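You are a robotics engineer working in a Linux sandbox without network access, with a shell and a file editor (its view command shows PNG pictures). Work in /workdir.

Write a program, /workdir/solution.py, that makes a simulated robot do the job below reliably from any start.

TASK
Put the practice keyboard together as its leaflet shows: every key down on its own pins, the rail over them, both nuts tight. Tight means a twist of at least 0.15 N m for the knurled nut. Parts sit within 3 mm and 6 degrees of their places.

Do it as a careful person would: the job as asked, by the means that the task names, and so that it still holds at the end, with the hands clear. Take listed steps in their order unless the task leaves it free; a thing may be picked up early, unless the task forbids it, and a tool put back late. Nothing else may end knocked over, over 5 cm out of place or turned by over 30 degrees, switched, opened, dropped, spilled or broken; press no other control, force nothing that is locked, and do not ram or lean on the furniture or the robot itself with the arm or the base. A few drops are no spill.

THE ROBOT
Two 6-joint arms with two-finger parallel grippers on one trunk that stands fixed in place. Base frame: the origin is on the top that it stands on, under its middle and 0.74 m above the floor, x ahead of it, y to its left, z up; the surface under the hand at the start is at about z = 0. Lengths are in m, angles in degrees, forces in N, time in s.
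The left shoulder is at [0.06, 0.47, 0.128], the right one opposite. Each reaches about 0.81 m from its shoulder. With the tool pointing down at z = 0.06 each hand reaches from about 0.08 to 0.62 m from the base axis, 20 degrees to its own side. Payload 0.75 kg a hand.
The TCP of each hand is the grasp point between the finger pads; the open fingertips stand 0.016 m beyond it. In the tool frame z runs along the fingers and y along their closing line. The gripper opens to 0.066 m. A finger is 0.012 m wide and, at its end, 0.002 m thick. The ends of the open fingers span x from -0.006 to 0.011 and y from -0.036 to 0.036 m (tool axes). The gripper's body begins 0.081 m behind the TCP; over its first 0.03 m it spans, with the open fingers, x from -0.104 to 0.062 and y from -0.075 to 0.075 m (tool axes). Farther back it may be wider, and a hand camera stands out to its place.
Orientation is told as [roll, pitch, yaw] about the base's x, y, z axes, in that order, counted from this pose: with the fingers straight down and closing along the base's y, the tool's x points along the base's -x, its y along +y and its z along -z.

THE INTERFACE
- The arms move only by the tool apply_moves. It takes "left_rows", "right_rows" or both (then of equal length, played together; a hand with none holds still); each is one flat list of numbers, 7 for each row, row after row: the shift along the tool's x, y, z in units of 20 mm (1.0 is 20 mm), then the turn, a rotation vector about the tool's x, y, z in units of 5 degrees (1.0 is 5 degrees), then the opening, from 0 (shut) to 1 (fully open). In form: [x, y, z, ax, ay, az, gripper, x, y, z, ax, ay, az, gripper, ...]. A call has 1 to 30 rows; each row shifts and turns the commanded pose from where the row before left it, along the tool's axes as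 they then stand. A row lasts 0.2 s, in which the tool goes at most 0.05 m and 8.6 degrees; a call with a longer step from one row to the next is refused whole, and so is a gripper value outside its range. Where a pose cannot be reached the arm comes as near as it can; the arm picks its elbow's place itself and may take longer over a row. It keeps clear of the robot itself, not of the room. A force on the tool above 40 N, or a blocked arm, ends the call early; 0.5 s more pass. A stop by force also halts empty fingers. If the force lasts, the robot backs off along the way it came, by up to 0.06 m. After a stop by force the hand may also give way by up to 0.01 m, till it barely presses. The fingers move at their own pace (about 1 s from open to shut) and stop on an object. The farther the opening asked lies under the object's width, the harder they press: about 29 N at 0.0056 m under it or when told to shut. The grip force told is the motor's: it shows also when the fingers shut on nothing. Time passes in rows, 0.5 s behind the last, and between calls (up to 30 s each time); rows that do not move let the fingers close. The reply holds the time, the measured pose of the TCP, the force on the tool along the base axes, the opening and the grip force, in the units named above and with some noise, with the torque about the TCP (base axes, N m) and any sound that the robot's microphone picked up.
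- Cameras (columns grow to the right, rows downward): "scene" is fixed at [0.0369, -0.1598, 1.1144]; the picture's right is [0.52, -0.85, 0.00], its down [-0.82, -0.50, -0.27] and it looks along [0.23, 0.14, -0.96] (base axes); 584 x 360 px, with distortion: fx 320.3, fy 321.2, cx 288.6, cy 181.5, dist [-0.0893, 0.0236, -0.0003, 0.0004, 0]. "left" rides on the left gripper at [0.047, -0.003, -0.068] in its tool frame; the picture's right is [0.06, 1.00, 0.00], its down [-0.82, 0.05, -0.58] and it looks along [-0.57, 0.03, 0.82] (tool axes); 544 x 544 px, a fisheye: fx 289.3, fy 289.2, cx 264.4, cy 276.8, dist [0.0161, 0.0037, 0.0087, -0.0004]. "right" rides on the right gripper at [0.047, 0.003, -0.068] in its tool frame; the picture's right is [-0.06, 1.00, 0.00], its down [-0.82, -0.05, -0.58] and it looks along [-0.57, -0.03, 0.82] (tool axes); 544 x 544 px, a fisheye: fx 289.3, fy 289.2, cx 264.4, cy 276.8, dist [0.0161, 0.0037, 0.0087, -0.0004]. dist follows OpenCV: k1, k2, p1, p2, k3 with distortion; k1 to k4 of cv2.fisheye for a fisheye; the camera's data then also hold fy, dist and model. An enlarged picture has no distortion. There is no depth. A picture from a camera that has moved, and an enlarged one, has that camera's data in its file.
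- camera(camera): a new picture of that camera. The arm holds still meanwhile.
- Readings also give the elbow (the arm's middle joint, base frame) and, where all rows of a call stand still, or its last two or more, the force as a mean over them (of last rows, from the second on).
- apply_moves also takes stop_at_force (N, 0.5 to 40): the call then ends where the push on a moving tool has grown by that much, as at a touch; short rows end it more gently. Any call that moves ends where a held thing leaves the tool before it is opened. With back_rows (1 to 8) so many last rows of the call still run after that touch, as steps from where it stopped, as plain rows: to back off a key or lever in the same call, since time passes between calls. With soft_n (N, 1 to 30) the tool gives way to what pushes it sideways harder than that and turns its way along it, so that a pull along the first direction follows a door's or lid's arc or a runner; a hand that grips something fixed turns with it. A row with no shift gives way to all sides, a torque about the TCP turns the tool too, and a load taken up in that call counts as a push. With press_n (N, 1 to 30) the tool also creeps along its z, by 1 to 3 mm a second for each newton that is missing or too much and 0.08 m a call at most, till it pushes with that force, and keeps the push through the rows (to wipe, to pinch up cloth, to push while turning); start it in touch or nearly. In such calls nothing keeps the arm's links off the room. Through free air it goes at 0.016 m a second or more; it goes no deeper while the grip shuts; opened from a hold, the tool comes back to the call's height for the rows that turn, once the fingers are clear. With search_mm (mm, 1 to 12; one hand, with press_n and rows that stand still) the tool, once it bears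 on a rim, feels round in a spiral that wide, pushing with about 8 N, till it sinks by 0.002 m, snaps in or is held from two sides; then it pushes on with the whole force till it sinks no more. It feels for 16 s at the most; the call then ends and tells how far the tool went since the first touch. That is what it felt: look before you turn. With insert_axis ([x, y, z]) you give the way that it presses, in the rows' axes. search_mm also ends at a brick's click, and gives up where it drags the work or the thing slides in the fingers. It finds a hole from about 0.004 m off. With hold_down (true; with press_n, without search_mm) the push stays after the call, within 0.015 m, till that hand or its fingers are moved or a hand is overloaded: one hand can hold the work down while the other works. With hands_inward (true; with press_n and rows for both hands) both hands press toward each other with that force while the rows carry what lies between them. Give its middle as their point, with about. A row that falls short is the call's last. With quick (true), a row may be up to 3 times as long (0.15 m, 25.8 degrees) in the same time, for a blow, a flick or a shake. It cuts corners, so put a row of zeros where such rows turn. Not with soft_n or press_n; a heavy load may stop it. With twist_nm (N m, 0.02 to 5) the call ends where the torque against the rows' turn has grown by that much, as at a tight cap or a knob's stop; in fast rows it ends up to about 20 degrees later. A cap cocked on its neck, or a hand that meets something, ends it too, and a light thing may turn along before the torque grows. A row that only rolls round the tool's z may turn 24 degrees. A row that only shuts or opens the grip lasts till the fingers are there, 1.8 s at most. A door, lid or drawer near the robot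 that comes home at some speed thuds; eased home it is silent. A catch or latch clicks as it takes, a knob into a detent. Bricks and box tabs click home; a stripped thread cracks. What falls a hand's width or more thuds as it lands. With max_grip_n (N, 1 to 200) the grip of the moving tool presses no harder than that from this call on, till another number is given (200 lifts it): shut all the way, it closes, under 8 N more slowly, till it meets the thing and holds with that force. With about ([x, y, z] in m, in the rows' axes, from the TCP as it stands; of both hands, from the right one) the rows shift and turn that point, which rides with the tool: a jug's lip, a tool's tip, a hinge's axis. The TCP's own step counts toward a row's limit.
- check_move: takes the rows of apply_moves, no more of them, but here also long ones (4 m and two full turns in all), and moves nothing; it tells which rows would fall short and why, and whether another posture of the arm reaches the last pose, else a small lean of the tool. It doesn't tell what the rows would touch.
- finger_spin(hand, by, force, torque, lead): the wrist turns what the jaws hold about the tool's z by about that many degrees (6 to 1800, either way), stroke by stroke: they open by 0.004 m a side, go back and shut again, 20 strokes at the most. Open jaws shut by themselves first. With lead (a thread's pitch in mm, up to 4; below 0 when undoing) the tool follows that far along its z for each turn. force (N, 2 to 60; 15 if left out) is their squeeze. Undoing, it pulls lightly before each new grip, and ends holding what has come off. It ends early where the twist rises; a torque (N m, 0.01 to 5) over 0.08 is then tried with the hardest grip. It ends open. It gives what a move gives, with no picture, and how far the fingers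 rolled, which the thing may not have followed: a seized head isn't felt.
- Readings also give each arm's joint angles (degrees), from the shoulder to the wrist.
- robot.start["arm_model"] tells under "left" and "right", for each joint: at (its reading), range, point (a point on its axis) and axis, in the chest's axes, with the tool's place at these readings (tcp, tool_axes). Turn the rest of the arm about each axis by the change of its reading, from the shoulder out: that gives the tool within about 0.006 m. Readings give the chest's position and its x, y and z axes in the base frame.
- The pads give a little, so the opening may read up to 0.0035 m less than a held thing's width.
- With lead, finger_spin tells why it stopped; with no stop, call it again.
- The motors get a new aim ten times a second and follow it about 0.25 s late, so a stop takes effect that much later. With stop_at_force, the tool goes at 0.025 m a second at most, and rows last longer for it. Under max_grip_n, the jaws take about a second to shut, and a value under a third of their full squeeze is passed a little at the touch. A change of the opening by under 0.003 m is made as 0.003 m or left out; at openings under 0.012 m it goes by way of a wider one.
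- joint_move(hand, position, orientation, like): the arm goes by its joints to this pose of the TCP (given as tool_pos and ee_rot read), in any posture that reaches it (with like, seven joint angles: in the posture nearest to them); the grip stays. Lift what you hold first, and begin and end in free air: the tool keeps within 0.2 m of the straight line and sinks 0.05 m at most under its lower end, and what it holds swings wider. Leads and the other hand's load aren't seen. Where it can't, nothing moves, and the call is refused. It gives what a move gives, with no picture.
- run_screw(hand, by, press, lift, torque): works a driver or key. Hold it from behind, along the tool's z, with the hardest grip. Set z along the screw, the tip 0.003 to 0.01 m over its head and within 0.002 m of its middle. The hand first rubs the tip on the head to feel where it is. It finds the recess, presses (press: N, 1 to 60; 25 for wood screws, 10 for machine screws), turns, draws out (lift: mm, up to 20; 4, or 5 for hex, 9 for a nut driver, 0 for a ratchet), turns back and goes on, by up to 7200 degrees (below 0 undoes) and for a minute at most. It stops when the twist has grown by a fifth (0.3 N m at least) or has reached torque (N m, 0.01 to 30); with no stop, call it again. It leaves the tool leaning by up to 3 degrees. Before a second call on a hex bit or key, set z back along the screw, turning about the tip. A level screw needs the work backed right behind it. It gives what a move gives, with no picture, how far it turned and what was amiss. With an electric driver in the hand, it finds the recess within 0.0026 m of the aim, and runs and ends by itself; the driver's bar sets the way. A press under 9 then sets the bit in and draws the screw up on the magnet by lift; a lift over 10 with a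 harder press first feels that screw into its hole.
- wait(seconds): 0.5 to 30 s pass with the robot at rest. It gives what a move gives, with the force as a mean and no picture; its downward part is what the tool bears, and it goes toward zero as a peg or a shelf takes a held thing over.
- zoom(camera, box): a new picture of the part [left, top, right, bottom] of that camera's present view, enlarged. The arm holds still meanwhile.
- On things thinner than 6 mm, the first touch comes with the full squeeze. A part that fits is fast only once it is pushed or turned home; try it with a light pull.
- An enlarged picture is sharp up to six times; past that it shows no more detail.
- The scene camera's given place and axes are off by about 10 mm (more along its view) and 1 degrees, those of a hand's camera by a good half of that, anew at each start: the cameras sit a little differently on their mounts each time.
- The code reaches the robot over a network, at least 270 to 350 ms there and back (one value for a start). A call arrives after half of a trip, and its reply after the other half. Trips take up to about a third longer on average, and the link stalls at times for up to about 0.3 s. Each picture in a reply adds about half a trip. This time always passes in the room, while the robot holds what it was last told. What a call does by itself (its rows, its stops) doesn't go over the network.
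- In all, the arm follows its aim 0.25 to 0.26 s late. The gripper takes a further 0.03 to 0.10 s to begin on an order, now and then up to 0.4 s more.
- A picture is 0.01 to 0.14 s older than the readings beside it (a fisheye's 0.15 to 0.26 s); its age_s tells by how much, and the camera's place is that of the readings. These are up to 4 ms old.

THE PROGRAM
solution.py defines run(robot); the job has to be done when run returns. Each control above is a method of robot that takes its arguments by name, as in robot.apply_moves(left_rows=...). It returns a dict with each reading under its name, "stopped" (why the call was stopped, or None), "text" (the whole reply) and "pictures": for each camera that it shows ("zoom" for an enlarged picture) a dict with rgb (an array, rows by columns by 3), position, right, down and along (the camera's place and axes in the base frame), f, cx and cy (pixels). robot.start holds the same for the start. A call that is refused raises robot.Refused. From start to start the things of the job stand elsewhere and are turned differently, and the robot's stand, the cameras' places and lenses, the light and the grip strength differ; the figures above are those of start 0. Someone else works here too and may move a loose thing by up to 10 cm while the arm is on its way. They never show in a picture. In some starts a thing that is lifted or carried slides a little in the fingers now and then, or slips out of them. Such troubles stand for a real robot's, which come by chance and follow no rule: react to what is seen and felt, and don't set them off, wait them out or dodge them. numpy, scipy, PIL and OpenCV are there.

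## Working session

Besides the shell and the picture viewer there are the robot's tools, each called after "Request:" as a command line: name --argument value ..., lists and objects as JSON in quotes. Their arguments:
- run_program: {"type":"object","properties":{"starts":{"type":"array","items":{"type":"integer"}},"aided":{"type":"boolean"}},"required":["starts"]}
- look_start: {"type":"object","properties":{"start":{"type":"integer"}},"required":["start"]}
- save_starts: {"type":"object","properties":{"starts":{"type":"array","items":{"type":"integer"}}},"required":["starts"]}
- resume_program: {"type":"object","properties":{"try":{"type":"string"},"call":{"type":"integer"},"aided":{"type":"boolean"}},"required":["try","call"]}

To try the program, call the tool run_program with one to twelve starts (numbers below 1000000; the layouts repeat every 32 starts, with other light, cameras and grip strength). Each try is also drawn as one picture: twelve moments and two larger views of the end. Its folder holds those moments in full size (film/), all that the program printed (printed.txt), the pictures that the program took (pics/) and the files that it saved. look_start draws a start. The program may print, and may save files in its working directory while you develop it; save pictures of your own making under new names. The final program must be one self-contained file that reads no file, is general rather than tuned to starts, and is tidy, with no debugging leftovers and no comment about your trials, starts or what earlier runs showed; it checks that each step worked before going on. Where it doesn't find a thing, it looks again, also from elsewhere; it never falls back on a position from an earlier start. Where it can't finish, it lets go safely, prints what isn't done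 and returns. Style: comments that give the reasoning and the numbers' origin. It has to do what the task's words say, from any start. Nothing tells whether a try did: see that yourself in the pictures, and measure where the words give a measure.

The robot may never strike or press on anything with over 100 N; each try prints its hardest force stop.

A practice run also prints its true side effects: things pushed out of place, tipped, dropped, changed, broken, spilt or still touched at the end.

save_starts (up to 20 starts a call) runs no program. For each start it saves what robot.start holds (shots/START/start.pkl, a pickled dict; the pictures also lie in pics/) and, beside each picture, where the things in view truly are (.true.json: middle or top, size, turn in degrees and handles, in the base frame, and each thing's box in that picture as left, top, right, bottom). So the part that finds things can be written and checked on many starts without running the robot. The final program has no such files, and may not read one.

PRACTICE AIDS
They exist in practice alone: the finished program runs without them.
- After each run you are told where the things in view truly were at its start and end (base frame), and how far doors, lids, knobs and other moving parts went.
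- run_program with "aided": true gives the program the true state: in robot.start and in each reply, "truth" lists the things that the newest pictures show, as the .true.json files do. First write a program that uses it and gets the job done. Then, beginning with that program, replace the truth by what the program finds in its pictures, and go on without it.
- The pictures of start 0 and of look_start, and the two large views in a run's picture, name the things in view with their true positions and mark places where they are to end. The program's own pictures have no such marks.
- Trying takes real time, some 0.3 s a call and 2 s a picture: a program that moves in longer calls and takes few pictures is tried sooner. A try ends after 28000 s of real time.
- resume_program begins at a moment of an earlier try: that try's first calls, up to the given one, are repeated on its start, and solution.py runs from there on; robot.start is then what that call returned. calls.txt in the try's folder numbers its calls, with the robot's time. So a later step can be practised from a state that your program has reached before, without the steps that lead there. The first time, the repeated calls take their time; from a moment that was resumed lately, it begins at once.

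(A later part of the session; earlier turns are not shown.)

```bash
cd /workdir; cat src/1_geometry* src/2_vision*
```

```text
"""Puts the practice keyboard together: 13 keys, the rail, two nuts.

Lengths are in mm and angles in degrees throughout; a pose is a 4x4 matrix.
"""
from contextlib import suppress
from functools import lru_cache
from itertools import product

import cv2
import numpy as np
from scipy.optimize import least_squares
from scipy.spatial import ConvexHull
from scipy.spatial.transform import Rotation

RAD = np.pi / 180


# ---------------------------------------------------------------- poses

def shift(x=0., y=0., z=0.):
    T = np.eye(4)
    T[:3, 3] = x, y, z
    return T


def turn(axis, deg):
    i, j = {'x': (1, 2), 'y': (2, 0), 'z': (0, 1)}[axis]
    T = np.eye(4)
    T[i, i] = T[j, j] = np.cos(deg * RAD)
    T[j, i] = np.sin(deg * RAD)
    T[i, j] = -T[j, i]
    return T


def inv(T):
    U = np.eye(4)
    U[:3, :3] = T[:3, :3].T
    U[:3, 3] = -T[:3, :3].T @ T[:3, 3]
    return U


def nudge(v):
    """The pose with shift v[:3] and rotation vector v[3:]."""
    T = shift(*v[:3])
    T[:3, :3] = cv2.Rodrigues(np.asarray(v[3:], float) * RAD)[0]
    return T


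def gap(A, B):
    """Shift and rotation vector that lead from pose A to pose B, in A's axes."""
    T = inv(A) @ B
    return np.r_[T[:3, 3], Rotation.from_matrix(T[:3, :3]).as_rotvec() / RAD]


def moved(T, points):
    return np.asarray(points, float) @ T[:3, :3].T + T[:3, 3]


def unit(vectors):
    return vectors / np.linalg.norm(vectors, axis=-1, keepdims=True)


def yaw_of(T):
    return np.arctan2(T[1, 0], T[0, 0]) / RAD


def roll_of(T):
    """Which way up a part lies: 0 is upright, 90 and 270 are its sides."""
    return round(np.arctan2(-T[2, 0], T[2, 2]) / RAD / 90) % 4 * 90


def flat(x, y, yaw, z=0.):
    return shift(x, y, z) @ turn('z', yaw)


def levelled(T):
    return flat(*T[:2, 3], yaw_of(T))


def tool_pose(place, yaw=0., pitch=0., roll=0.):
    """Tool pose as the robot tells it: all angles zero is fingers straight down."""
    return flat(*place[:2], yaw, place[2]) @ turn('y', pitch) @ turn('x', roll) @ turn('y', 180)


# ---------------------------------------------------------------- kinematics
# Link sizes and joint ranges are those of robot.start["arm_model"]. The joints are
# waist, shoulder, elbow, forearm roll, wrist pitch and wrist roll.

SIGN = {'left': 1, 'right': -1}
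SHOULDER = {side: np.array([60, 470 * s, 128.1]) for side, s in SIGN.items()}
ELBOW_AHEAD, UPPER_ARM, FOREARM, HAND = 59.55, 300., 300., 199.7


def forward(side, q):
    return (shift(*SHOULDER[side]) @ turn('z', q[0]) @ turn('y', q[1]) @ shift(ELBOW_AHEAD, 0, UPPER_ARM)
            @ turn('y', q[2] - 90) @ shift(FOREARM) @ turn('x', q[3]) @ turn('y', q[4]) @ shift(HAND)
            @ turn('x', q[5]) @ turn('y', 90))


def inverse(side, T):
    """Joint angles with elbow up and wrist bent down. Beyond its length the arm comes out straight."""
    wrist = T[:3, 3] - HAND * T[:3, 2] - SHOULDER[side]
    upper = np.hypot(ELBOW_AHEAD, UPPER_ARM)
    far = np.clip(np.linalg.norm(wrist), 10, upper + FOREARM - 1e-6)
    lean = np.arctan2(ELBOW_AHEAD, UPPER_ARM) / RAD
    waist = np.arctan2(wrist[1], wrist[0]) / RAD
    shoulder = (np.arctan2(np.hypot(*wrist[:2]), wrist[2])
                - np.arccos((upper**2 + far**2 - FOREARM**2) / (2 * upper * far))) / RAD - lean
    elbow = 180 - np.arccos((upper**2 + FOREARM**2 - far**2) / (2 * upper * FOREARM)) / RAD + lean
    M = inv(turn('z', waist) @ turn('y', shoulder + elbow - 90)) @ T @ turn('y', -90)
    return np.array([waist, shoulder, elbow, np.arctan2(M[1, 0], -M[2, 0]) / RAD,
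                     np.arccos(np.clip(M[0, 0], -1, 1)) / RAD, np.arctan2(M[0, 1], M[0, 2]) / RAD])


# ---------------------------------------------------------------- models of the parts
# Sizes are measured on the kit. Colours are its usual RGB; only their ratios are used.

COLOUR = dict(table=(205, 135, 78), plate=(175, 110, 70), felt=(85, 135, 80), cloth=(170, 58, 62),
              wood=(245, 220, 150), ivory=(255, 255, 245), ebony=(58, 50, 47), lead=(150, 140, 135),
              steel=(215, 210, 205), chrome=(215, 210, 205), hole=(60, 35, 20), slate=(75, 75, 77),
              black=(25, 25, 25), unknown=(np.nan,) * 3,
              red=(245, 85, 75), orange=(255, 165, 75), yellow=(255, 235, 90), green=(115, 205, 85),
              teal=(70, 200, 180), blue=(85, 135, 220), purple=(185, 100, 200), pink=(255, 190, 210))
SHADE = 0.65        # light comes from above, so sides are this much darker
NOTES = ['red', 'orange', 'yellow', 'green', 'teal', 'blue', 'purple', 'pink']
KEYS = NOTES + ['sharp']


def box(colour, x, y, z):
    return colour, (x, y, z), False


def disc(colour, x, y, radius, z):
    return colour, ((x - radius, x + radius), (y - radius, y + radius), z), True


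def about(middle, width):
    return middle - width / 2, middle + width / 2


class Shape:
    """Boxes and upright discs, with points and directions sampled along their edges."""

    def __init__(self, parts, step=2.5):
        self.parts = parts
        self.colour = np.array([COLOUR[part[0]] for part in parts], float)
        # Chrome sides mirror the table.
        self.shaded = np.where([[part[0] == 'chrome'] for part in parts], COLOUR['table'], SHADE * self.colour)
        self.box = np.array([part[1] for part in parts], float)
        self.round = np.array([part[2] for part in parts])
        self.bounds = np.array([self.box[..., 0].min(0), self.box[..., 1].max(0)])
        self.middle, self.size = self.bounds.mean(0), self.bounds[1] - self.bounds[0]
        points, tangents = [], []
        for span, is_round in zip(self.box, self.round):
            size = span[:, 1] - span[:, 0]
            levels = span[2][int(size[2] < 2):]     # a thin layer has one outline only
            if is_round:
                a = np.linspace(0, 2 * np.pi, int(5 * size[0] / step) + 4, endpoint=False)
                rim = span[:2].mean(1) + size[0] / 2 * np.c_[np.cos(a), np.sin(a)]
                points += [np.c_[rim, z + 0 * a] for z in levels]
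                tangents += [np.c_[-np.sin(a), np.cos(a), 0 * a]] * len(levels)
                continue
            for axis in np.flatnonzero(size >= 3):
                along = np.linspace(*span[axis], max(2, int(size[axis] / step)) + 2)[1:-1]
                lines = [span[0], span[1], levels]
                lines[axis] = along
                points.append(np.stack(np.meshgrid(*lines), -1).reshape(-1, 3))
                tangents.append(np.tile(np.eye(3)[axis], (len(points[-1]), 1)))
        self.points, self.tangents = np.vstack(points), np.vstack(tangents)

    def parts_at(self, T):
        """The boxes and discs after a shift and any number of quarter turns."""
        return [(colour, np.sort(moved(T, np.transpose(span)), axis=0).T, is_round)
                for colour, span, is_round in self.parts]

    def distance(self, points):
        """How far each point is from the shape."""
        beyond = np.maximum(self.box[..., 0] - points[..., None, :], points[..., None, :] - self.box[..., 1])
        return np.linalg.norm(np.maximum(beyond, 0), axis=-1).min(-1)

    def lie(self, roll):
        """Its pose at rest on the table when rolled about its length: on the facet of its hull under its middle."""
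        corners = [(x, y, z) for xs, ys, zs in self.box for x in xs for y in ys for z in zs]
        facets = ConvexHull(moved(turn('y', roll), corners)).equations
        facets = facets[facets[:, 2] < -0.5]
        *normal, offset = facets[np.argmin(facets @ turn('y', roll) @ np.r_[self.middle, 1] / facets[:, 2])]
        return shift(z=-offset) @ nudge(np.r_[0, 0, 0, np.cross(normal, [0, 0, -1]) / RAD]) @ turn('y', roll)

    def cast(self, T, eye, rays):
        """Depth and colour where rays first meet the shape at pose T."""
        origin, rays = moved(inv(T), eye), rays @ T[:3, :3]
        with np.errstate(all='ignore'):
            t = (self.box - origin[:, None]).astype(np.float32) / rays[:, None, :, None].astype(np.float32)
            near, far = np.minimum(t[..., 0], t[..., 1]), np.maximum(t[..., 0], t[..., 1])
            enter, leave = near.max(2), far.min(2)
            spans = self.box[self.round]
            centre, radius = spans[:, :2].mean(2) - origin[:2], (spans[:, 0, 1] - spans[:, 0, 0]) / 2
            square = (rays[:, :2]**2).sum(1)[:, None]
            middle = rays[:, :2] @ centre.T / square
            half = np.sqrt(middle**2 - ((centre**2).sum(1) - radius**2) / square)
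            enter[:, self.round] = np.maximum(enter[:, self.round], middle - half)
            leave[:, self.round] = np.minimum(leave[:, self.round], middle + half)
            enter = np.where((enter < leave) & (enter > 0), enter, np.inf)
            first = enter.argmin(1)
            depth, near = (a[np.arange(len(rays)), first] for a in (enter, near))
            outward = (origin + depth[:, None] * rays - self.box[first].mean(2)) * [1, 1, 0]
            normal = np.where(depth[:, None] > near.max(1, keepdims=True), unit(outward),
                              -np.sign(rays) * np.eye(3)[near.argmax(1)])
        return depth, np.where(normal @ T[2, :3, None] > 0.5, self.colour[first], self.shaded[first])


# The bed's frame: origin under its middle, x to the player's right, y from the front to the back.
PLATE, STUD_X, STUD_Y, POST_TOP, STUD_TOP = 12., 108., 31.3, 49., 75.
PIN_Y, PIN_TOP, KEY_SEAT = 9.3, 46.3, 24.
HEAD_X = dict(zip(NOTES, -82.25 + 23.5 * np.arange(8)))
PIN_X = dict(zip(NOTES, (-86.95, -58.75, -30.55, -16.79, 10.07, 36.93, 63.79, 82.25)))
SHARP_X = (-72.85, -44.65, -3.36, 23.5, 50.36)
TAIL_WIDTH = dict(zip(NOTES, (13, 13, 13, 12.3, 12.3, 12.3, 12.3, 22.4)))

TABLE = Shape([box('table', (-2000, 2000), (-2000, 2000), (-20, 0))], step=1000)
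BED = Shape([box('plate', (-120, 120), (-119, 119), (0, PLATE)),
             box('ivory', (-94, 94), (-117, -104), (PLATE, PLATE + 0.1)),
             box('felt', (-95, 95), (-95, -32.8), (PLATE, PLATE + 1)),
             box('cloth', (-95, 95), about(PIN_Y, 7.8), (PLATE, 23)),
             box('felt', (-95, 95), (84.5, 107), (PLATE, 22.6))]
            + [box('plate', about(x, 20.5), about(STUD_Y, 25), (PLATE, POST_TOP)) for x in (-STUD_X, STUD_X)]
            + [disc('steel', x, STUD_Y, 3, (POST_TOP, STUD_TOP)) for x in (-STUD_X, STUD_X)]
            + [box(note, about(HEAD_X[note], 20), (-115.8, -105.1), (PLATE, PLATE + 0.2)) for note in NOTES])
# The three rows of pins, made wide enough not to get between the corners of a finger unnoticed.
PIN_ROWS = Shape([box('steel', (-90, 90), about(y, 14), (PLATE, top)) for y, top in ((-80.7, 29), (-40.7, 29), (PIN_Y, PIN_TOP))])


def white_key(note, dot):
    """A key's frame lies like the bed's, with its origin at the lower end of the balance hole."""
    x = HEAD_X[note] - PIN_X[note]
    head, tail = about(x, 22.4 + GLARE), about(0, TAIL_WIDTH[note] + GLARE)
    return Shape([box('wood', tail, (-62.4, 99.5), (0, 17.9)), box('wood', head, (-111.5, -62.4), (0, 17.9)),
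                  box('ivory', tail, (-62.4, -8.2), (16.5, 18)), box('ivory', head, (-111.5, -62.4), (16.5, 18)),
                  disc(dot, x, -94.6, 7.9, (18, 18.1)), disc('lead', 0, 84.5, 4.3, (18, 18.1)), HOLE])


GLARE = 0.3     # pale things look this much wider than they are, and dark ones narrower
HOLE = box('hole', (-2.2, 2.2), (-3.5, 2.2), (18, 18.1))
ANY_WHITE = white_key('orange', 'ivory')     # the D's head is in the middle of where the others' are
SHAPES = {note: white_key(note, note) for note in NOTES}
SHAPES['sharp'] = Shape([box('wood', about(0, 11.5 + GLARE), (-60, 100), (0, 18)),
                         box('ebony', about(0, 9.6), (-60, -8.1), (18, 28)), disc('lead', 0, 85, 3.8, (18, 18.1)), HOLE])
SHAPES['rail'] = Shape([box('slate', about(0, 22 - GLARE), about(0, 240 - GLARE), (0, 12))]
                       + [disc('black', 0, y, 3.85, (12, 12.1)) for y in (-STUD_X, STUD_X)])
SHAPES['nut'] = Shape([disc('chrome', 0, 0, 8, (0, 4)), disc('chrome', 0, 0, 12.5, (4, 14)),
                       disc('hole', 0, 0, 3, (-0.1, 14.1))], step=1.5)


def fingers(opening):
    """The fingers in the tool's frame, as steps that widen, and draw apart, toward the gripper's body."""
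    steps = [((-6, 7), (0, 4), (6, 16)), ((-8, 10), (0, 9), (-6, 6)), ((-10, 13), (1, 14), (-18, -6)),
             ((-12, 17), (2.5, 20), (-32, -18)), ((-14, 20), (4, 24), (-46, -32)), ((-16, 16), (6, 60), (-80, -46)),
             ((16, 28), (11, 60), (-80, -46))]
    return Shape([box('unknown', x, sorted(s * (opening / 2 + np.array(y))), z) for x, y, z in steps for s in (-1, 1)]
                 + [box('unknown', (-104, 30), (-75, 75), (-111, -75))], step=20)


# ---------------------------------------------------------------- pictures

class View:
    """A fisheye or enlarged picture with the camera's pose, and the fingers that stand in its way."""

    def __init__(self, picture, arm, q):
        self.rgb = np.asarray(picture['rgb'], np.float32)
        self.size = np.array(self.rgb.shape[1::-1])
        self.focal = np.array([picture['f'], picture.get('fy', picture['f'])])
        self.centre = np.array([picture['cx'], picture['cy']])
        self.fisheye = picture['dist'] if picture.get('model') == 'fisheye' else None
        self.arm, self.q, self.fingers = arm, q, fingers(arm.width)
        self.renewed()

    def renewed(self):
        """The view with its place reckoned from the arm's errors as they are known now."""
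        self.pose, self.tool = self.arm.true_camera(self.q, self.arm.errors), self.arm.true_tool(self.q, self.arm.errors)
        return self

    def bend(self, angle):
        return angle * np.polyval(np.r_[self.fisheye[::-1], 1], angle**2)

    def project(self, points):
        X = moved(inv(self.pose), points)
        if self.fisheye is None:
            return self.centre + self.focal * X[..., :2] / np.maximum(X[..., 2:], 1e-3)
        r = np.linalg.norm(X[..., :2], axis=-1, keepdims=True) + 1e-9
        return self.centre + self.focal * X[..., :2] / r * self.bend(np.minimum(np.arctan2(r, X[..., 2:]), 1.6))

    def rays(self, pixels):
        m = (pixels - self.centre) / self.focal
        r = np.linalg.norm(m, axis=1, keepdims=True) + 1e-9
        angles = np.linspace(0, 1.6, 400)
        angle = np.arctan(r) if self.fisheye is None else np.interp(r, self.bend(angles), angles)
        return np.c_[m / r * np.sin(angle), np.cos(angle)] @ self.pose[:3, :3].T

    def inside(self, pixels, margin=4):
        ok = ((pixels >= margin) & (pixels <= self.size - 1 - margin)).all(-1)
        # The fisheye's corners are black beyond a circle of 300 pixels.
        return ok if self.fisheye is None else ok & (np.linalg.norm(pixels - self.centre, axis=-1) < 300 - margin)

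    def at(self, pixels):
        pixels = pixels.astype(np.float32)
        return cv2.remap(self.rgb, pixels[..., 0], pixels[..., 1], cv2.INTER_LINEAR, borderMode=cv2.BORDER_REPLICATE)

    def expect(self, scene, pixels):
        """Depth and colour that a list of (shape, pose) would give at these pixels."""
        rays = self.rays(pixels)
        depth, colour = np.full(len(rays), np.inf), np.full((len(rays), 3), np.nan)
        for shape, T in scene + [(self.fingers, self.tool)]:
            with np.errstate(all='ignore'):     # only rays that meet the shape's bounding box are worth casting
                t = (shape.bounds - moved(inv(T), self.pose[:3, 3]))[:, None] / (rays @ T[:3, :3])
            near = np.flatnonzero(np.maximum(np.minimum(*t).max(1), 0) < np.minimum(np.maximum(*t).min(1), depth))
            if len(near):
                d, c = shape.cast(T, self.pose[:3, 3], rays[near])
                nearer = d < depth[near]
                depth[near[nearer]], colour[near[nearer]] = d[nearer], c[nearer]
        return depth, colour


def contrast(a, b):
    """Relative colour step from b to a. Brightness counts for a third only, as shadows change it."""
    step = 2 * (a - b) / (a + b + 20)
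    return step - 0.65 * step.mean(-1, keepdims=True)


def find_edges(view, shape, T, others, reach):
    """For each visible edge point, the four best colour steps within reach across the edge."""
    points = moved(T, shape.points)
    pixels = view.project(points)
    distance = np.linalg.norm(points - view.pose[:3, 3], axis=1)
    scene = [(shape, T)] + others + [(TABLE, np.eye(4))]
    index = np.flatnonzero(view.inside(pixels))
    index = index[view.expect(scene, pixels[index])[0] > distance[index] - 0.8]
    points, pixels, scale = points[index], pixels[index], view.focal[0] / distance[index]
    tangent = view.project(points + shape.tangents[index] @ T[:3, :3].T) - pixels
    length = np.linalg.norm(tangent, axis=1)
    tangent /= length[:, None] + 1e-9
    normal = tangent[:, ::-1] * [1, -1]
    wanted = contrast(view.expect(scene, pixels + 1.5 * normal)[1], view.expect(scene, pixels - 1.5 * normal)[1])
    strength = np.linalg.norm(wanted, axis=1)
    usable = (strength > 0.15) & (length > 0.3 * scale)
    if usable.sum() < 8:
        return None
    index, pixels, tangent, normal, wanted, strength, scale = (
        a[usable] for a in (index, pixels, tangent, normal, wanted, strength, scale))

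    span = int(np.clip(reach * np.median(scale), 3, 60))
    across = np.arange(-span - 3, span + 3.01, 0.5)
    line = pixels[:, None] + across[:, None] * normal[:, None]
    profile = sum(view.at(line + k * tangent[:, None]) for k in (-1.5, -0.5, 0.5, 1.5)) / 4
    seen = contrast(profile[:, 11:-1], profile[:, 1:-11])
    alike = (seen * wanted[:, None]).sum(2) / strength[:, None]
    cosine = alike / (np.linalg.norm(seen, axis=2) + 0.02)
    score = np.clip(1.5 * alike / strength[:, None], 0, 1) * np.clip((cosine - 0.5) / 0.35, 0, 1)
    # The edge lies where the slope peaks; a parabola through three samples places it between them.
    slope = np.linalg.norm(profile[:, 7:-3] - profile[:, 3:-7], axis=2)
    a, b, c = slope[:, :-2], slope[:, 1:-1], slope[:, 2:]
    score *= (b >= a) & (b > c) & view.inside(line[:, 6:-6], 2)
    offset = across[6:-6] + 0.25 * np.clip((a - c) / np.minimum(a - 2 * b + c, -1e-6), -1, 1)
    best = np.argsort(-score * np.exp(-0.3 * (offset / span)**2), axis=1)[:, :4]
    return (shape.points[index], pixels, normal, scale,
            np.take_along_axis(offset, best, 1), np.take_along_axis(score, best, 1))


def fit(views, shape, guess, spread, others=(), reaches=(8, 3, 1.2)):
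    """Lays a shape's edges on those in some pictures, starting from a guess.

    spread holds the guess's standard deviations: across, along and up, then the turns about these.
    Returns the pose, the share of the edge points that were found, the pose's information matrix, and the points' number.
    """
    spread = np.array(spread, float)[[2, 1, 0, 5, 4, 3] if roll_of(guess) % 180 else slice(6)]
    T, prior = guess, np.diag(1 / spread**2)
    for reach in reaches:
        edges = [(view, found) for view in views if (found := find_edges(view, shape, T, list(others), reach))]
        if not edges:
            return guess, 0., prior, 0
        pixels, normal, scale, offset, score = (np.concatenate(a) for a in zip(*(found[1:] for _, found in edges)))

        def across(U):
            seen = np.concatenate([view.project(moved(U, found[0])) for view, found in edges])
            return ((seen - pixels) * normal).sum(1)

        for blur in np.geomspace(reach / 2, reach / 5, 6):
            now = across(T)
            J = np.stack([(across(T @ nudge(d)) - now) / 0.02 for d in 0.02 * np.eye(6)], 1)
            sigma = np.hypot(blur * scale, 0.6)
            miss = offset - now[:, None]
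            vote = score * np.exp(-0.5 * (miss / sigma[:, None])**2)
            support = vote.sum(1)
            # Neighbouring points share their errors, so six of them count as one.
            weight = support / (support + 0.15) / sigma**2 / 6
            information = prior + J.T @ (J * weight[:, None])
            pull = J.T @ (weight * (vote * miss).sum(1) / (support + 1e-9)) - prior @ gap(guess, T)
            T = T @ nudge(np.linalg.solve(information, pull))
    return T, np.mean(support > 0.3), information, len(support)
```

```bash
cd /workdir; cat src/3_arm* src/4_map* src/5_cal*
```

```text
# ---------------------------------------------------------------- one arm

# The cameras' places on the grippers as the robot gives them.
MOUNT = {'left': nudge([47, -2.74, -68.1, -28.09, -26.46, 83.63]),
         'right': nudge([47, 2.74, -68.1, -26.88, -28.54, 90.21])}
WIDE = 66.
SIDEWAYS = np.array([True, False, False, True, False, True])    # joints that rest while the tool goes straight down
STICK = np.array([0.08, 0.1, 0.1, 0.2, 0.1, 0.25])              # a joint doesn't follow smaller changes
CLOSE = np.array([0.07, 0.3, 0.45, 0.15, 0.4, 0.22])            # sideways, each of these is worth half a millimetre
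EASE = (0.5, 0.2, 0.05, 0.)
LAG_LIMITS = [-0.8, -2.5, -1.2, -1.2, -1.4, -1.], [0.8, 1.2, 2., 1.2, 1., 1.]


class Trouble(Exception):
    """A step didn't work, so things have to be looked at anew."""


class Arm:
    """Moves one arm and takes its pictures, with the errors of its joints and camera taken out."""

    def __init__(self, robot, side):
        self.robot, self.side = robot, side
        self.errors = np.zeros(15)      # six joint offsets, the camera's mount, the arm's base
        self.opening = WIDE
        # How far each joint trails its command when it moves down (first row) or up.
        self.lag = np.array([[-0.1, -1.0, -0.1, -0.2, -0.4, -0.25], [0.1, 0.2, 0.5, 0.2, 0.1, 0.25]])
        self.note(robot.start)
        self.command, self.adrift = self.q, False
        # The place given with a picture differs from the readings by a fixed shift.
        self.picture_shift = (1000 * np.array(robot.start['pictures'][side]['position'])
                              - (forward(side, self.q) @ MOUNT[side])[:3, 3])

    def note(self, reply):
        self.reply = reply
        roll, pitch, yaw = reply[self.side + '_ee_rot']
        self.q = inverse(self.side, tool_pose(1000 * np.array(reply[self.side + '_tool_pos']), yaw, pitch, roll))
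        self.width = 1000 * reply[self.side + '_opening']

    def true_tool(self, q, errors):
        return shift(*errors[12:]) @ forward(self.side, q + errors[:6])

    def true_camera(self, q, errors):
        return self.true_tool(q, errors) @ MOUNT[self.side] @ nudge(errors[6:12])

    @property
    def tool(self):
        return self.true_tool(self.q, self.errors)

    def joints_for(self, T):
        return inverse(self.side, shift(*-self.errors[12:]) @ T) - self.errors[:6]

    def rows(self, start, end):
        """(row, joint angles after it) for the way between two commands, halved until each step is allowed."""
        step = gap(forward(self.side, start), forward(self.side, end)).round(7)
        # A row may go 50 mm and 8.6 degrees, or roll by 24, and is given in units of 20 mm and 5 degrees.
        most = 22 if abs(step[:5]).max() < 1e-6 else 8
        if np.linalg.norm(step[:3]) < 45 and np.linalg.norm(step[3:]) < most:
            return [([*(step[:3] / 20).tolist(), *(step[3:] / 5).tolist(), self.opening / WIDE], end)]
        return self.rows(start, (start + end) / 2) + self.rows((start + end) / 2, end)

    def play(self, commands, **options):
        """Runs through a list of commanded joint angles."""
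        steps = [step for start, end in zip([self.command, *commands], commands) for step in self.rows(start, end)]
        for first in range(0, len(steps), 30):
            rows, ends = zip(*steps[first:first + 30])
            self.note(self.robot.apply_moves(**{self.side + '_rows': sum(rows, [])}, **options))
            self.command = ends[-1]
            # Soft joints trail by 20 mm and 4 degrees at most. Beyond that, the arm has been kept from going there.
            off = gap(forward(self.side, self.command), forward(self.side, self.q))
            if self.reply['stopped'] or np.linalg.norm(off[:3]) > 35 or np.linalg.norm(off[3:]) > 8:
                self.command, self.adrift = self.q, True
                raise Trouble(self.reply['stopped'] or 'the arm did not follow')

    def follow(self, path, free=True, **options):
        """Goes through a list of joint angles, each joint's command leading by its lag."""
        commands, rest, lead = [], self.q, self.command - self.q
        way, run = np.zeros(6), np.zeros(6)
        for q in path:
            step = q - rest
            moving = (abs(step) > STICK) | (step * way > 0)
            run = np.where(moving, step + run * (step * way > 0), run)
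            way, rest = np.sign(run), np.where(moving, q, rest)
            lead = np.where(moving, self.lag[(way > 0).astype(int), np.arange(6)], lead)
            commands.append(rest + lead)
        self.play(commands, **options)
        # What a joint is still short of after a real move, it gets as more lead the next time it goes that way.
        real = (abs(run) > 0.4) & free
        self.lag[(way > 0).astype(int)[real], real] += 0.4 * np.clip(rest - self.q, -1, 1)[real]
        self.lag = np.clip(self.lag, *LAG_LIMITS)

    def trace(self, poses, **options):
        """Moves as from the first pose through the others, but from where it stands, so that idle joints rest."""
        goals = np.array([self.joints_for(T) for T in poses])
        self.follow(self.q + goals - goals[0], False, **options)

    def line(self, q, T, pace=30.):
        """Joint angles along a straight way from q to T. The tool turns as the joints do, so within their range."""
        start, goal = self.true_tool(q, self.errors), self.joints_for(T)
        count = int(max(np.linalg.norm(T[:3, 3] - start[:3, 3]) / pace, abs(goal - q).max() / 5)) + 1
        path = []
        for share in np.arange(1, count + 1) / count:
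            U = self.true_tool(q + share * (goal - q), self.errors)
            U[:3, 3] = start[:3, 3] + share * (T[:3, 3] - start[:3, 3])
            between = self.joints_for(U)
            path.append(between if between[2] > 25 else q + share * (goal - q))
        return path

    def go(self, T, pace=30., first=(), free=True):
        """A straight move, after the joint angles in first. It ends gently, so the joints stop where they should."""
        path = [self.q, *first]
        *path, goal = path + self.line(path[-1], T, pace)
        self.follow(path[1:] + [goal + s * (path[-1] - goal) for s in EASE], free)

    def settle(self, T, slack=1., tries=6):
        """Comes down to T afresh until all joints are close to it; small corrections would only stick and slip."""
        goal = self.joints_for(T)
        back = self.joints_for(shift(z=8) @ T) - goal + SIDEWAYS * 0.7
        for _ in range(tries):
            off = abs(self.q - goal) > slack * CLOSE
            if not off.any():
                break
            self.follow([np.where(off | ~SIDEWAYS, goal + s * back, self.q) for s in (1, 1, *EASE)])

    def anchor(self):
        """Makes the commanded pose known again after the robot has changed it by itself."""
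        T = forward(self.side, self.q)
        angles = Rotation.from_matrix((T @ turn('y', 180))[:3, :3]).as_euler('xyz', degrees=True)
        self.command, self.adrift = self.q, False
        self.note(self.robot.joint_move(hand=self.side, position=(T[:3, 3] / 1000).tolist(),
                                        orientation=angles.tolist(), like=list(self.reply[self.side + '_joint angles'])))

    def grip(self, opening):
        self.opening = opening
        self.play([self.command])

    def lift(self, height, pace=15.):
        self.go(shift(z=height) @ self.tool, pace)
        if self.adrift:
            self.anchor()

    def view(self, picture):
        """The joints creep after a move, so their angles are taken from the picture's own place."""
        given = shift(*(1000 * np.array(picture['position']) - self.picture_shift))
        given[:3, :3] = Rotation.from_matrix(np.c_[picture['right'], picture['down'], picture['along']]).as_matrix()
        return View(picture, self, inverse(self.side, given @ inv(MOUNT[self.side])))

    def look(self):
        return self.view(self.robot.camera(camera=self.side)['pictures'][self.side])


# ---------------------------------------------------------------- finding things from above

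CELL = 2.
GRID = np.stack(np.meshgrid(np.arange(-100, 760, CELL), np.arange(-800, 800, CELL), indexing='ij'), -1)


def table_colour(view):
    """The brown that fills most of a picture. Colours are taken relative to it, which cancels the light."""
    r, g, b = (pixels := view.rgb[::4, ::4].reshape(-1, 3)).T
    brown = pixels[(g > 0.52 * r) & (g < 0.82 * r) & (b < 0.8 * g) & (r > 70)]
    return np.percentile(brown, 60, axis=0) if len(brown) > 200 else np.array(COLOUR['table'], float)


def from_above(view, height):
    """The picture laid on a level plane, and how steeply it sees each cell (0: not at all)."""
    points = np.dstack([GRID, np.full(GRID.shape[:2], height)])
    pixels = view.project(points)
    coarse = np.stack(np.meshgrid(*[np.arange(2., n, 4) for n in view.size]), -1)
    hidden = np.isfinite(view.expect([], coarse.reshape(-1, 2))[0]).reshape(coarse.shape[:2])
    hidden = cv2.dilate(hidden.astype(np.uint8), np.ones((5, 5)))
    hidden = cv2.remap(hidden, *(pixels / 4).astype(np.float32).transpose(2, 0, 1), cv2.INTER_NEAREST)
    rays = view.pose[:3, 3] - points
    steep = rays[..., 2] / np.linalg.norm(rays, axis=2)
    return view.at(pixels) / table_colour(view), steep * (view.inside(pixels) & (hidden == 0) & (steep > 0.4))


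def mosaic(views, height):
    """Each cell from the view that sees it most steeply; unseen cells pass for bare table."""
    image, best = np.ones(GRID.shape[:2] + (3,), np.float32), np.zeros(GRID.shape[:2])
    for view in views:
        colours, steep = from_above(view, height)
        better = steep > best
        image[better], best[better] = colours[better], steep[better]
    return image


def tint(relative):
    """Two colour ratios, which shadows leave alone, and a little of the brightness. Bare table gives zeros."""
    red, green, blue = np.moveaxis(np.log(relative + 0.02), -1, 0)
    # Limited to ivory's values, or a few cells of bright colour would outweigh a whole key.
    return np.dstack([2 * (green - red), blue - red, 0.4 * green]).clip(-1, 1).astype(np.float32)


def template(shape):
    """A shape's tint from above with a rim of table, and where the first cell is in the shape's frame."""
    low, high = shape.bounds[:, :2]
    rim = 10
    x, y = (np.arange(a - rim, b + rim + 1, CELL) for a, b in zip(low, high))
    eye = np.array([0.01, 0.01, 5000])
    rays = np.stack(np.meshgrid(x, y, 0, indexing='ij'), -1).reshape(-1, 3) - eye
    depth, colour = shape.cast(np.eye(4), eye, rays / eye[2])
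    colour = np.where(np.isfinite(depth)[:, None], colour / COLOUR['table'], 1)
    return cv2.blur(tint(colour.reshape(len(x), len(y), 3)), (2, 2)), np.array([x[0], y[0]]) - CELL / 2


def matches(image, shape, count=1, step=4):
    """Where an upright shape best matches a mosaic: (correlation, pose), the best first."""
    pattern, corner = template(shape)
    seen = np.argwhere((image != 1).any(2))
    outline = cv2.convexHull(seen.astype(np.int32))[:, 0] * CELL + GRID[0, 0]
    # A little noise keeps the faint grain of the table from matching anything.
    image = tint(image) + np.random.default_rng(0).normal(0, 0.06, image.shape).astype(np.float32)
    found = []
    for yaw in range(0, 360, step):
        R = turn('z', yaw)[:2, :2]
        low, high = (outline @ R).min(0) - 30, (outline @ R).max(0) + 30
        size = np.maximum((high - low) / CELL, pattern.shape[:2]).astype(int)
        warp = np.c_[R[::-1, ::-1], ((R @ low - GRID[0, 0]) / CELL)[::-1]]
        turned = cv2.warpAffine(image, warp, tuple(size[::-1]), flags=cv2.INTER_LINEAR | cv2.WARP_INVERSE_MAP,
                                borderMode=cv2.BORDER_REPLICATE)
        score = cv2.matchTemplate(turned, pattern, cv2.TM_CCOEFF_NORMED)
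        peaks = np.argwhere((score == cv2.dilate(score, np.ones((9, 9)))) & (score > 0.35))
        found += [(score[tuple(cell)], flat(*R @ (low + CELL * cell - corner), yaw)) for cell in peaks]
    best = []
    for score, T in sorted(found, key=lambda match: -match[0]):
        if len(best) < count and all(shape.distance(moved(inv(U) @ T, shape.middle)) > 6 for _, U in best):
            best.append((score, T))
    return best


def end_for_end(shape, T):
    middle = moved(T, shape.middle)
    return shift(*middle) @ turn('z', 180) @ shift(*-middle) @ T


def erase(image, scene):
    """Paints known things out of a mosaic, so that they can't be taken for others."""
    for shape, T in scene:
        (x0, y0, z0), (x1, y1, z1) = shape.bounds + [[-4], [4]]
        corners = moved(T, [(x, y, z) for x in (x0, x1) for y in (y0, y1) for z in (z0, z1)])
        cells = np.rint((corners[:, :2] - GRID[0, 0]) / CELL).astype(np.int32)
        cv2.fillConvexPoly(image, cv2.convexHull(cells[:, ::-1].copy()), (1.001,) * 3)


def best_views(views, shape, T, count):
    """The views that show the most of a shape, and from the closest."""
    def worth(view):
        points = moved(T, shape.points[::10])
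        pixels = view.project(points)
        seen = view.inside(pixels) & np.isinf(view.expect([], pixels)[0])
        return np.sum(seen / np.linalg.norm(points - view.pose[:3, 3], axis=1)**2)

    return sorted(views, key=worth, reverse=True)[:count]


def dot_likeness(views, note, T):
    """Cosine between a note's colour and that of a key's dot, both as steps from the white beside it.

    A dot that doesn't show tells nothing, and gets a middling value.
    """
    angles = np.arange(16) * np.pi / 8
    ring, x = np.c_[np.cos(angles), np.sin(angles), 0 * angles], HEAD_X[note] - PIN_X[note]
    # The letter takes up the dot's inner 5 mm.
    rings = moved(T, [6.3 * ring + (x, -94.6, 18), 5 * ring + (x, -74, 18)])
    for view in sorted(views, key=lambda view: np.linalg.norm(view.pose[:3, 3] - rings[0, 0])):
        pixels = view.project(rings)
        if (unit(view.pose[:3, 3] - rings[0, 0]) @ T[:3, 2] > 0.45 and view.inside(pixels).all()
                and np.isinf(view.expect([], pixels.reshape(-1, 2))[0]).all()):
            seen = contrast(*np.median(view.at(pixels), 1))
            return seen @ unit(contrast(np.array(COLOUR[note]), np.array(COLOUR['ivory']))) / (np.linalg.norm(seen) + 0.02)
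    return 0.7


# ---------------------------------------------------------------- finding things that lie anyhow

def unexplained(view, scene, shape):
    """For every second pixel: how much better a shape's colours suit it than the known scene's (-1 to 1), and depth."""
    pixels = np.stack(np.meshgrid(*[np.arange(0., n, 2) for n in view.size]), -1)
    depth, colour = view.expect(scene + [(TABLE, np.eye(4))], pixels.reshape(-1, 2))
    seen = tint(view.at(pixels) / table_colour(view))
    known = tint(np.nan_to_num(colour / COLOUR['table'], nan=1).reshape(seen.shape))
    # The known scene may be off by two pixels.
    misfit = np.min([np.linalg.norm(seen - np.roll(known, off, (0, 1)), axis=2) for off in product((-1, 0, 1), repeat=2)], 0)
    palette = shape.colour[np.ptp(shape.box[:, :2], axis=2).max(1) > 20]
    palette = tint(np.r_[palette, SHADE * palette][None] / COLOUR['table'])
    gain = np.clip((misfit - np.linalg.norm(seen[:, :, None] - palette, axis=3).min(2)) / 0.3, -1, 1)
    gain = cv2.GaussianBlur(gain, (0, 0), 1.5)
    # A patch far larger than the shape (a leaflet, the room) tells nothing. A stick fills a third of this window.
    crowd = cv2.blur(np.maximum(gain, 0), (41, 41)) * (1.4 if shape.size[1] > 50 else 3.5)
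    return np.minimum(gain, np.maximum(gain - crowd, 0)), depth.reshape(gain.shape)


def axes(views, scene, shape, allowed, count):
    """Frames whose y lies along a stretch as long as the shape that all views show as unexplained."""
    maps, random = [unexplained(view, scene, shape) for view in views], np.random.default_rng(0)

    def evidence(points):
        total, seen = 0, 0
        for view, (gain, depth) in zip(views, maps):
            pixels = view.project(points)
            cells = tuple(np.moveaxis(np.clip(pixels / 2, 0, view.size // 2 - 1).round().astype(int), -1, 0)[::-1])
            shows = view.inside(pixels) & (np.linalg.norm(points - view.pose[:3, 3], axis=-1) < np.minimum(depth[cells] - 4, 450))
            total, seen = total + shows * gain[cells], seen + shows
        return total / np.maximum(seen, 3)

    seeds = np.zeros((0, 3))
    for view, (gain, _) in zip(views, maps):
        rays = view.rays(2. * random.permutation(np.argwhere(gain > 0.2)).repeat(4, 0)[:30000, ::-1])
        points = view.pose[:3, 3] + rays * (random.uniform(4, 85, (len(rays), 1)) - view.pose[2, 3]) / rays[:, 2:]
        points = points[evidence(points) > 0.2]
        seeds = np.r_[seeds, points[allowed(points)]]
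    length, found = shape.size[1] - 10, []
    while len(found) < count and len(seeds):
        # Lines through pairs of seeds are bred for a few rounds: the best 40 get 25 jittered offspring each.
        middle, other = random.choice(seeds, (2, 5000))
        way = other - middle + random.normal(0, 1, middle.shape)
        middle = middle + way / 2 * (length > 50)
        for spread in (6, 4, 3, 2, 1, 0):
            way = unit(way)
            line = middle[:, None] + np.linspace(-0.5, 0.5, 21)[:, None] * length * way[:, None]
            score = evidence(line)
            for T in found:
                score[(abs(moved(inv(T), line)) < (14, length / 2 + 10, 14)).all(-1)] = 0
            score = score.mean(1) - (line[..., 2].min(1) < 4) - (abs(way[:, 2]) > 0.4)
            middle, way = (a[np.argsort(-score)[:40]].repeat(25, 0) for a in (middle, way))
            middle += spread * (random.normal(0, 0.6, way.shape) + way * random.normal(0, length / 60, (len(way), 1)))
            way += random.normal(0, spread / length, way.shape)
        (x, y, z), middle = way[0], middle[0]
        if length < 50:
            middle = np.mean([middle, *seeds[np.linalg.norm(seeds - middle, axis=1) < 18]], 0)
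        found.append(shift(*middle) @ turn('z', np.arctan2(-x, y) / RAD) @ turn('x', np.arcsin(z) / RAD))
        seeds = seeds[(abs(moved(inv(found[-1]), seeds)) > (18, length / 2 + 10, 18)).any(1)]
    return found

# ---------------------------------------------------------------- calibration

# Standard deviations of Arm.errors, after the sizes that the robot's description gives for them.
ERROR_SPREAD = np.array([2, 0.5, 0.5, 3, 3, 3, 6, 6, 6, 0.7, 0.7, 0.7, 1, 1, 1])


def calibrate(sightings, bed):
    """Sets the arms' errors so that all sightings agree on one level bed, and returns its pose.

    A sighting is a view, the bed's pose in that camera's frame, and that pose's information matrix.
    """
    arms = list(dict.fromkeys(view.arm for view, _, _ in sightings))
    floor = np.diag(np.square([0.3, 0.3, 0.3, 0.15, 0.15, 0.15]))    # what the joint model leaves over
    weights = [np.linalg.cholesky(np.linalg.inv(np.linalg.inv(H) + floor)).T for _, _, H in sightings]

    def misfit(x):
        errors = dict(zip(arms, x[3:].reshape(-1, 15)))
        rows = [W @ gap(view.arm.true_camera(view.q, errors[view.arm]) @ seen, flat(*x[:3]))
                for (view, seen, _), W in zip(sightings, weights)]
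        # A sighting that is far off counts less and less, as it is likely a wrong fit.
        rows = [row / (1 + row @ row / 25)**0.25 for row in rows]
        return np.concatenate(rows + [e / ERROR_SPREAD for e in errors.values()])

    x = least_squares(misfit, np.concatenate([bed[:2, 3], [yaw_of(bed)]] + [arm.errors for arm in arms])).x
    for arm, errors in zip(arms, x[3:].reshape(-1, 15)):
        arm.errors = errors
    return flat(*x[:3])
```

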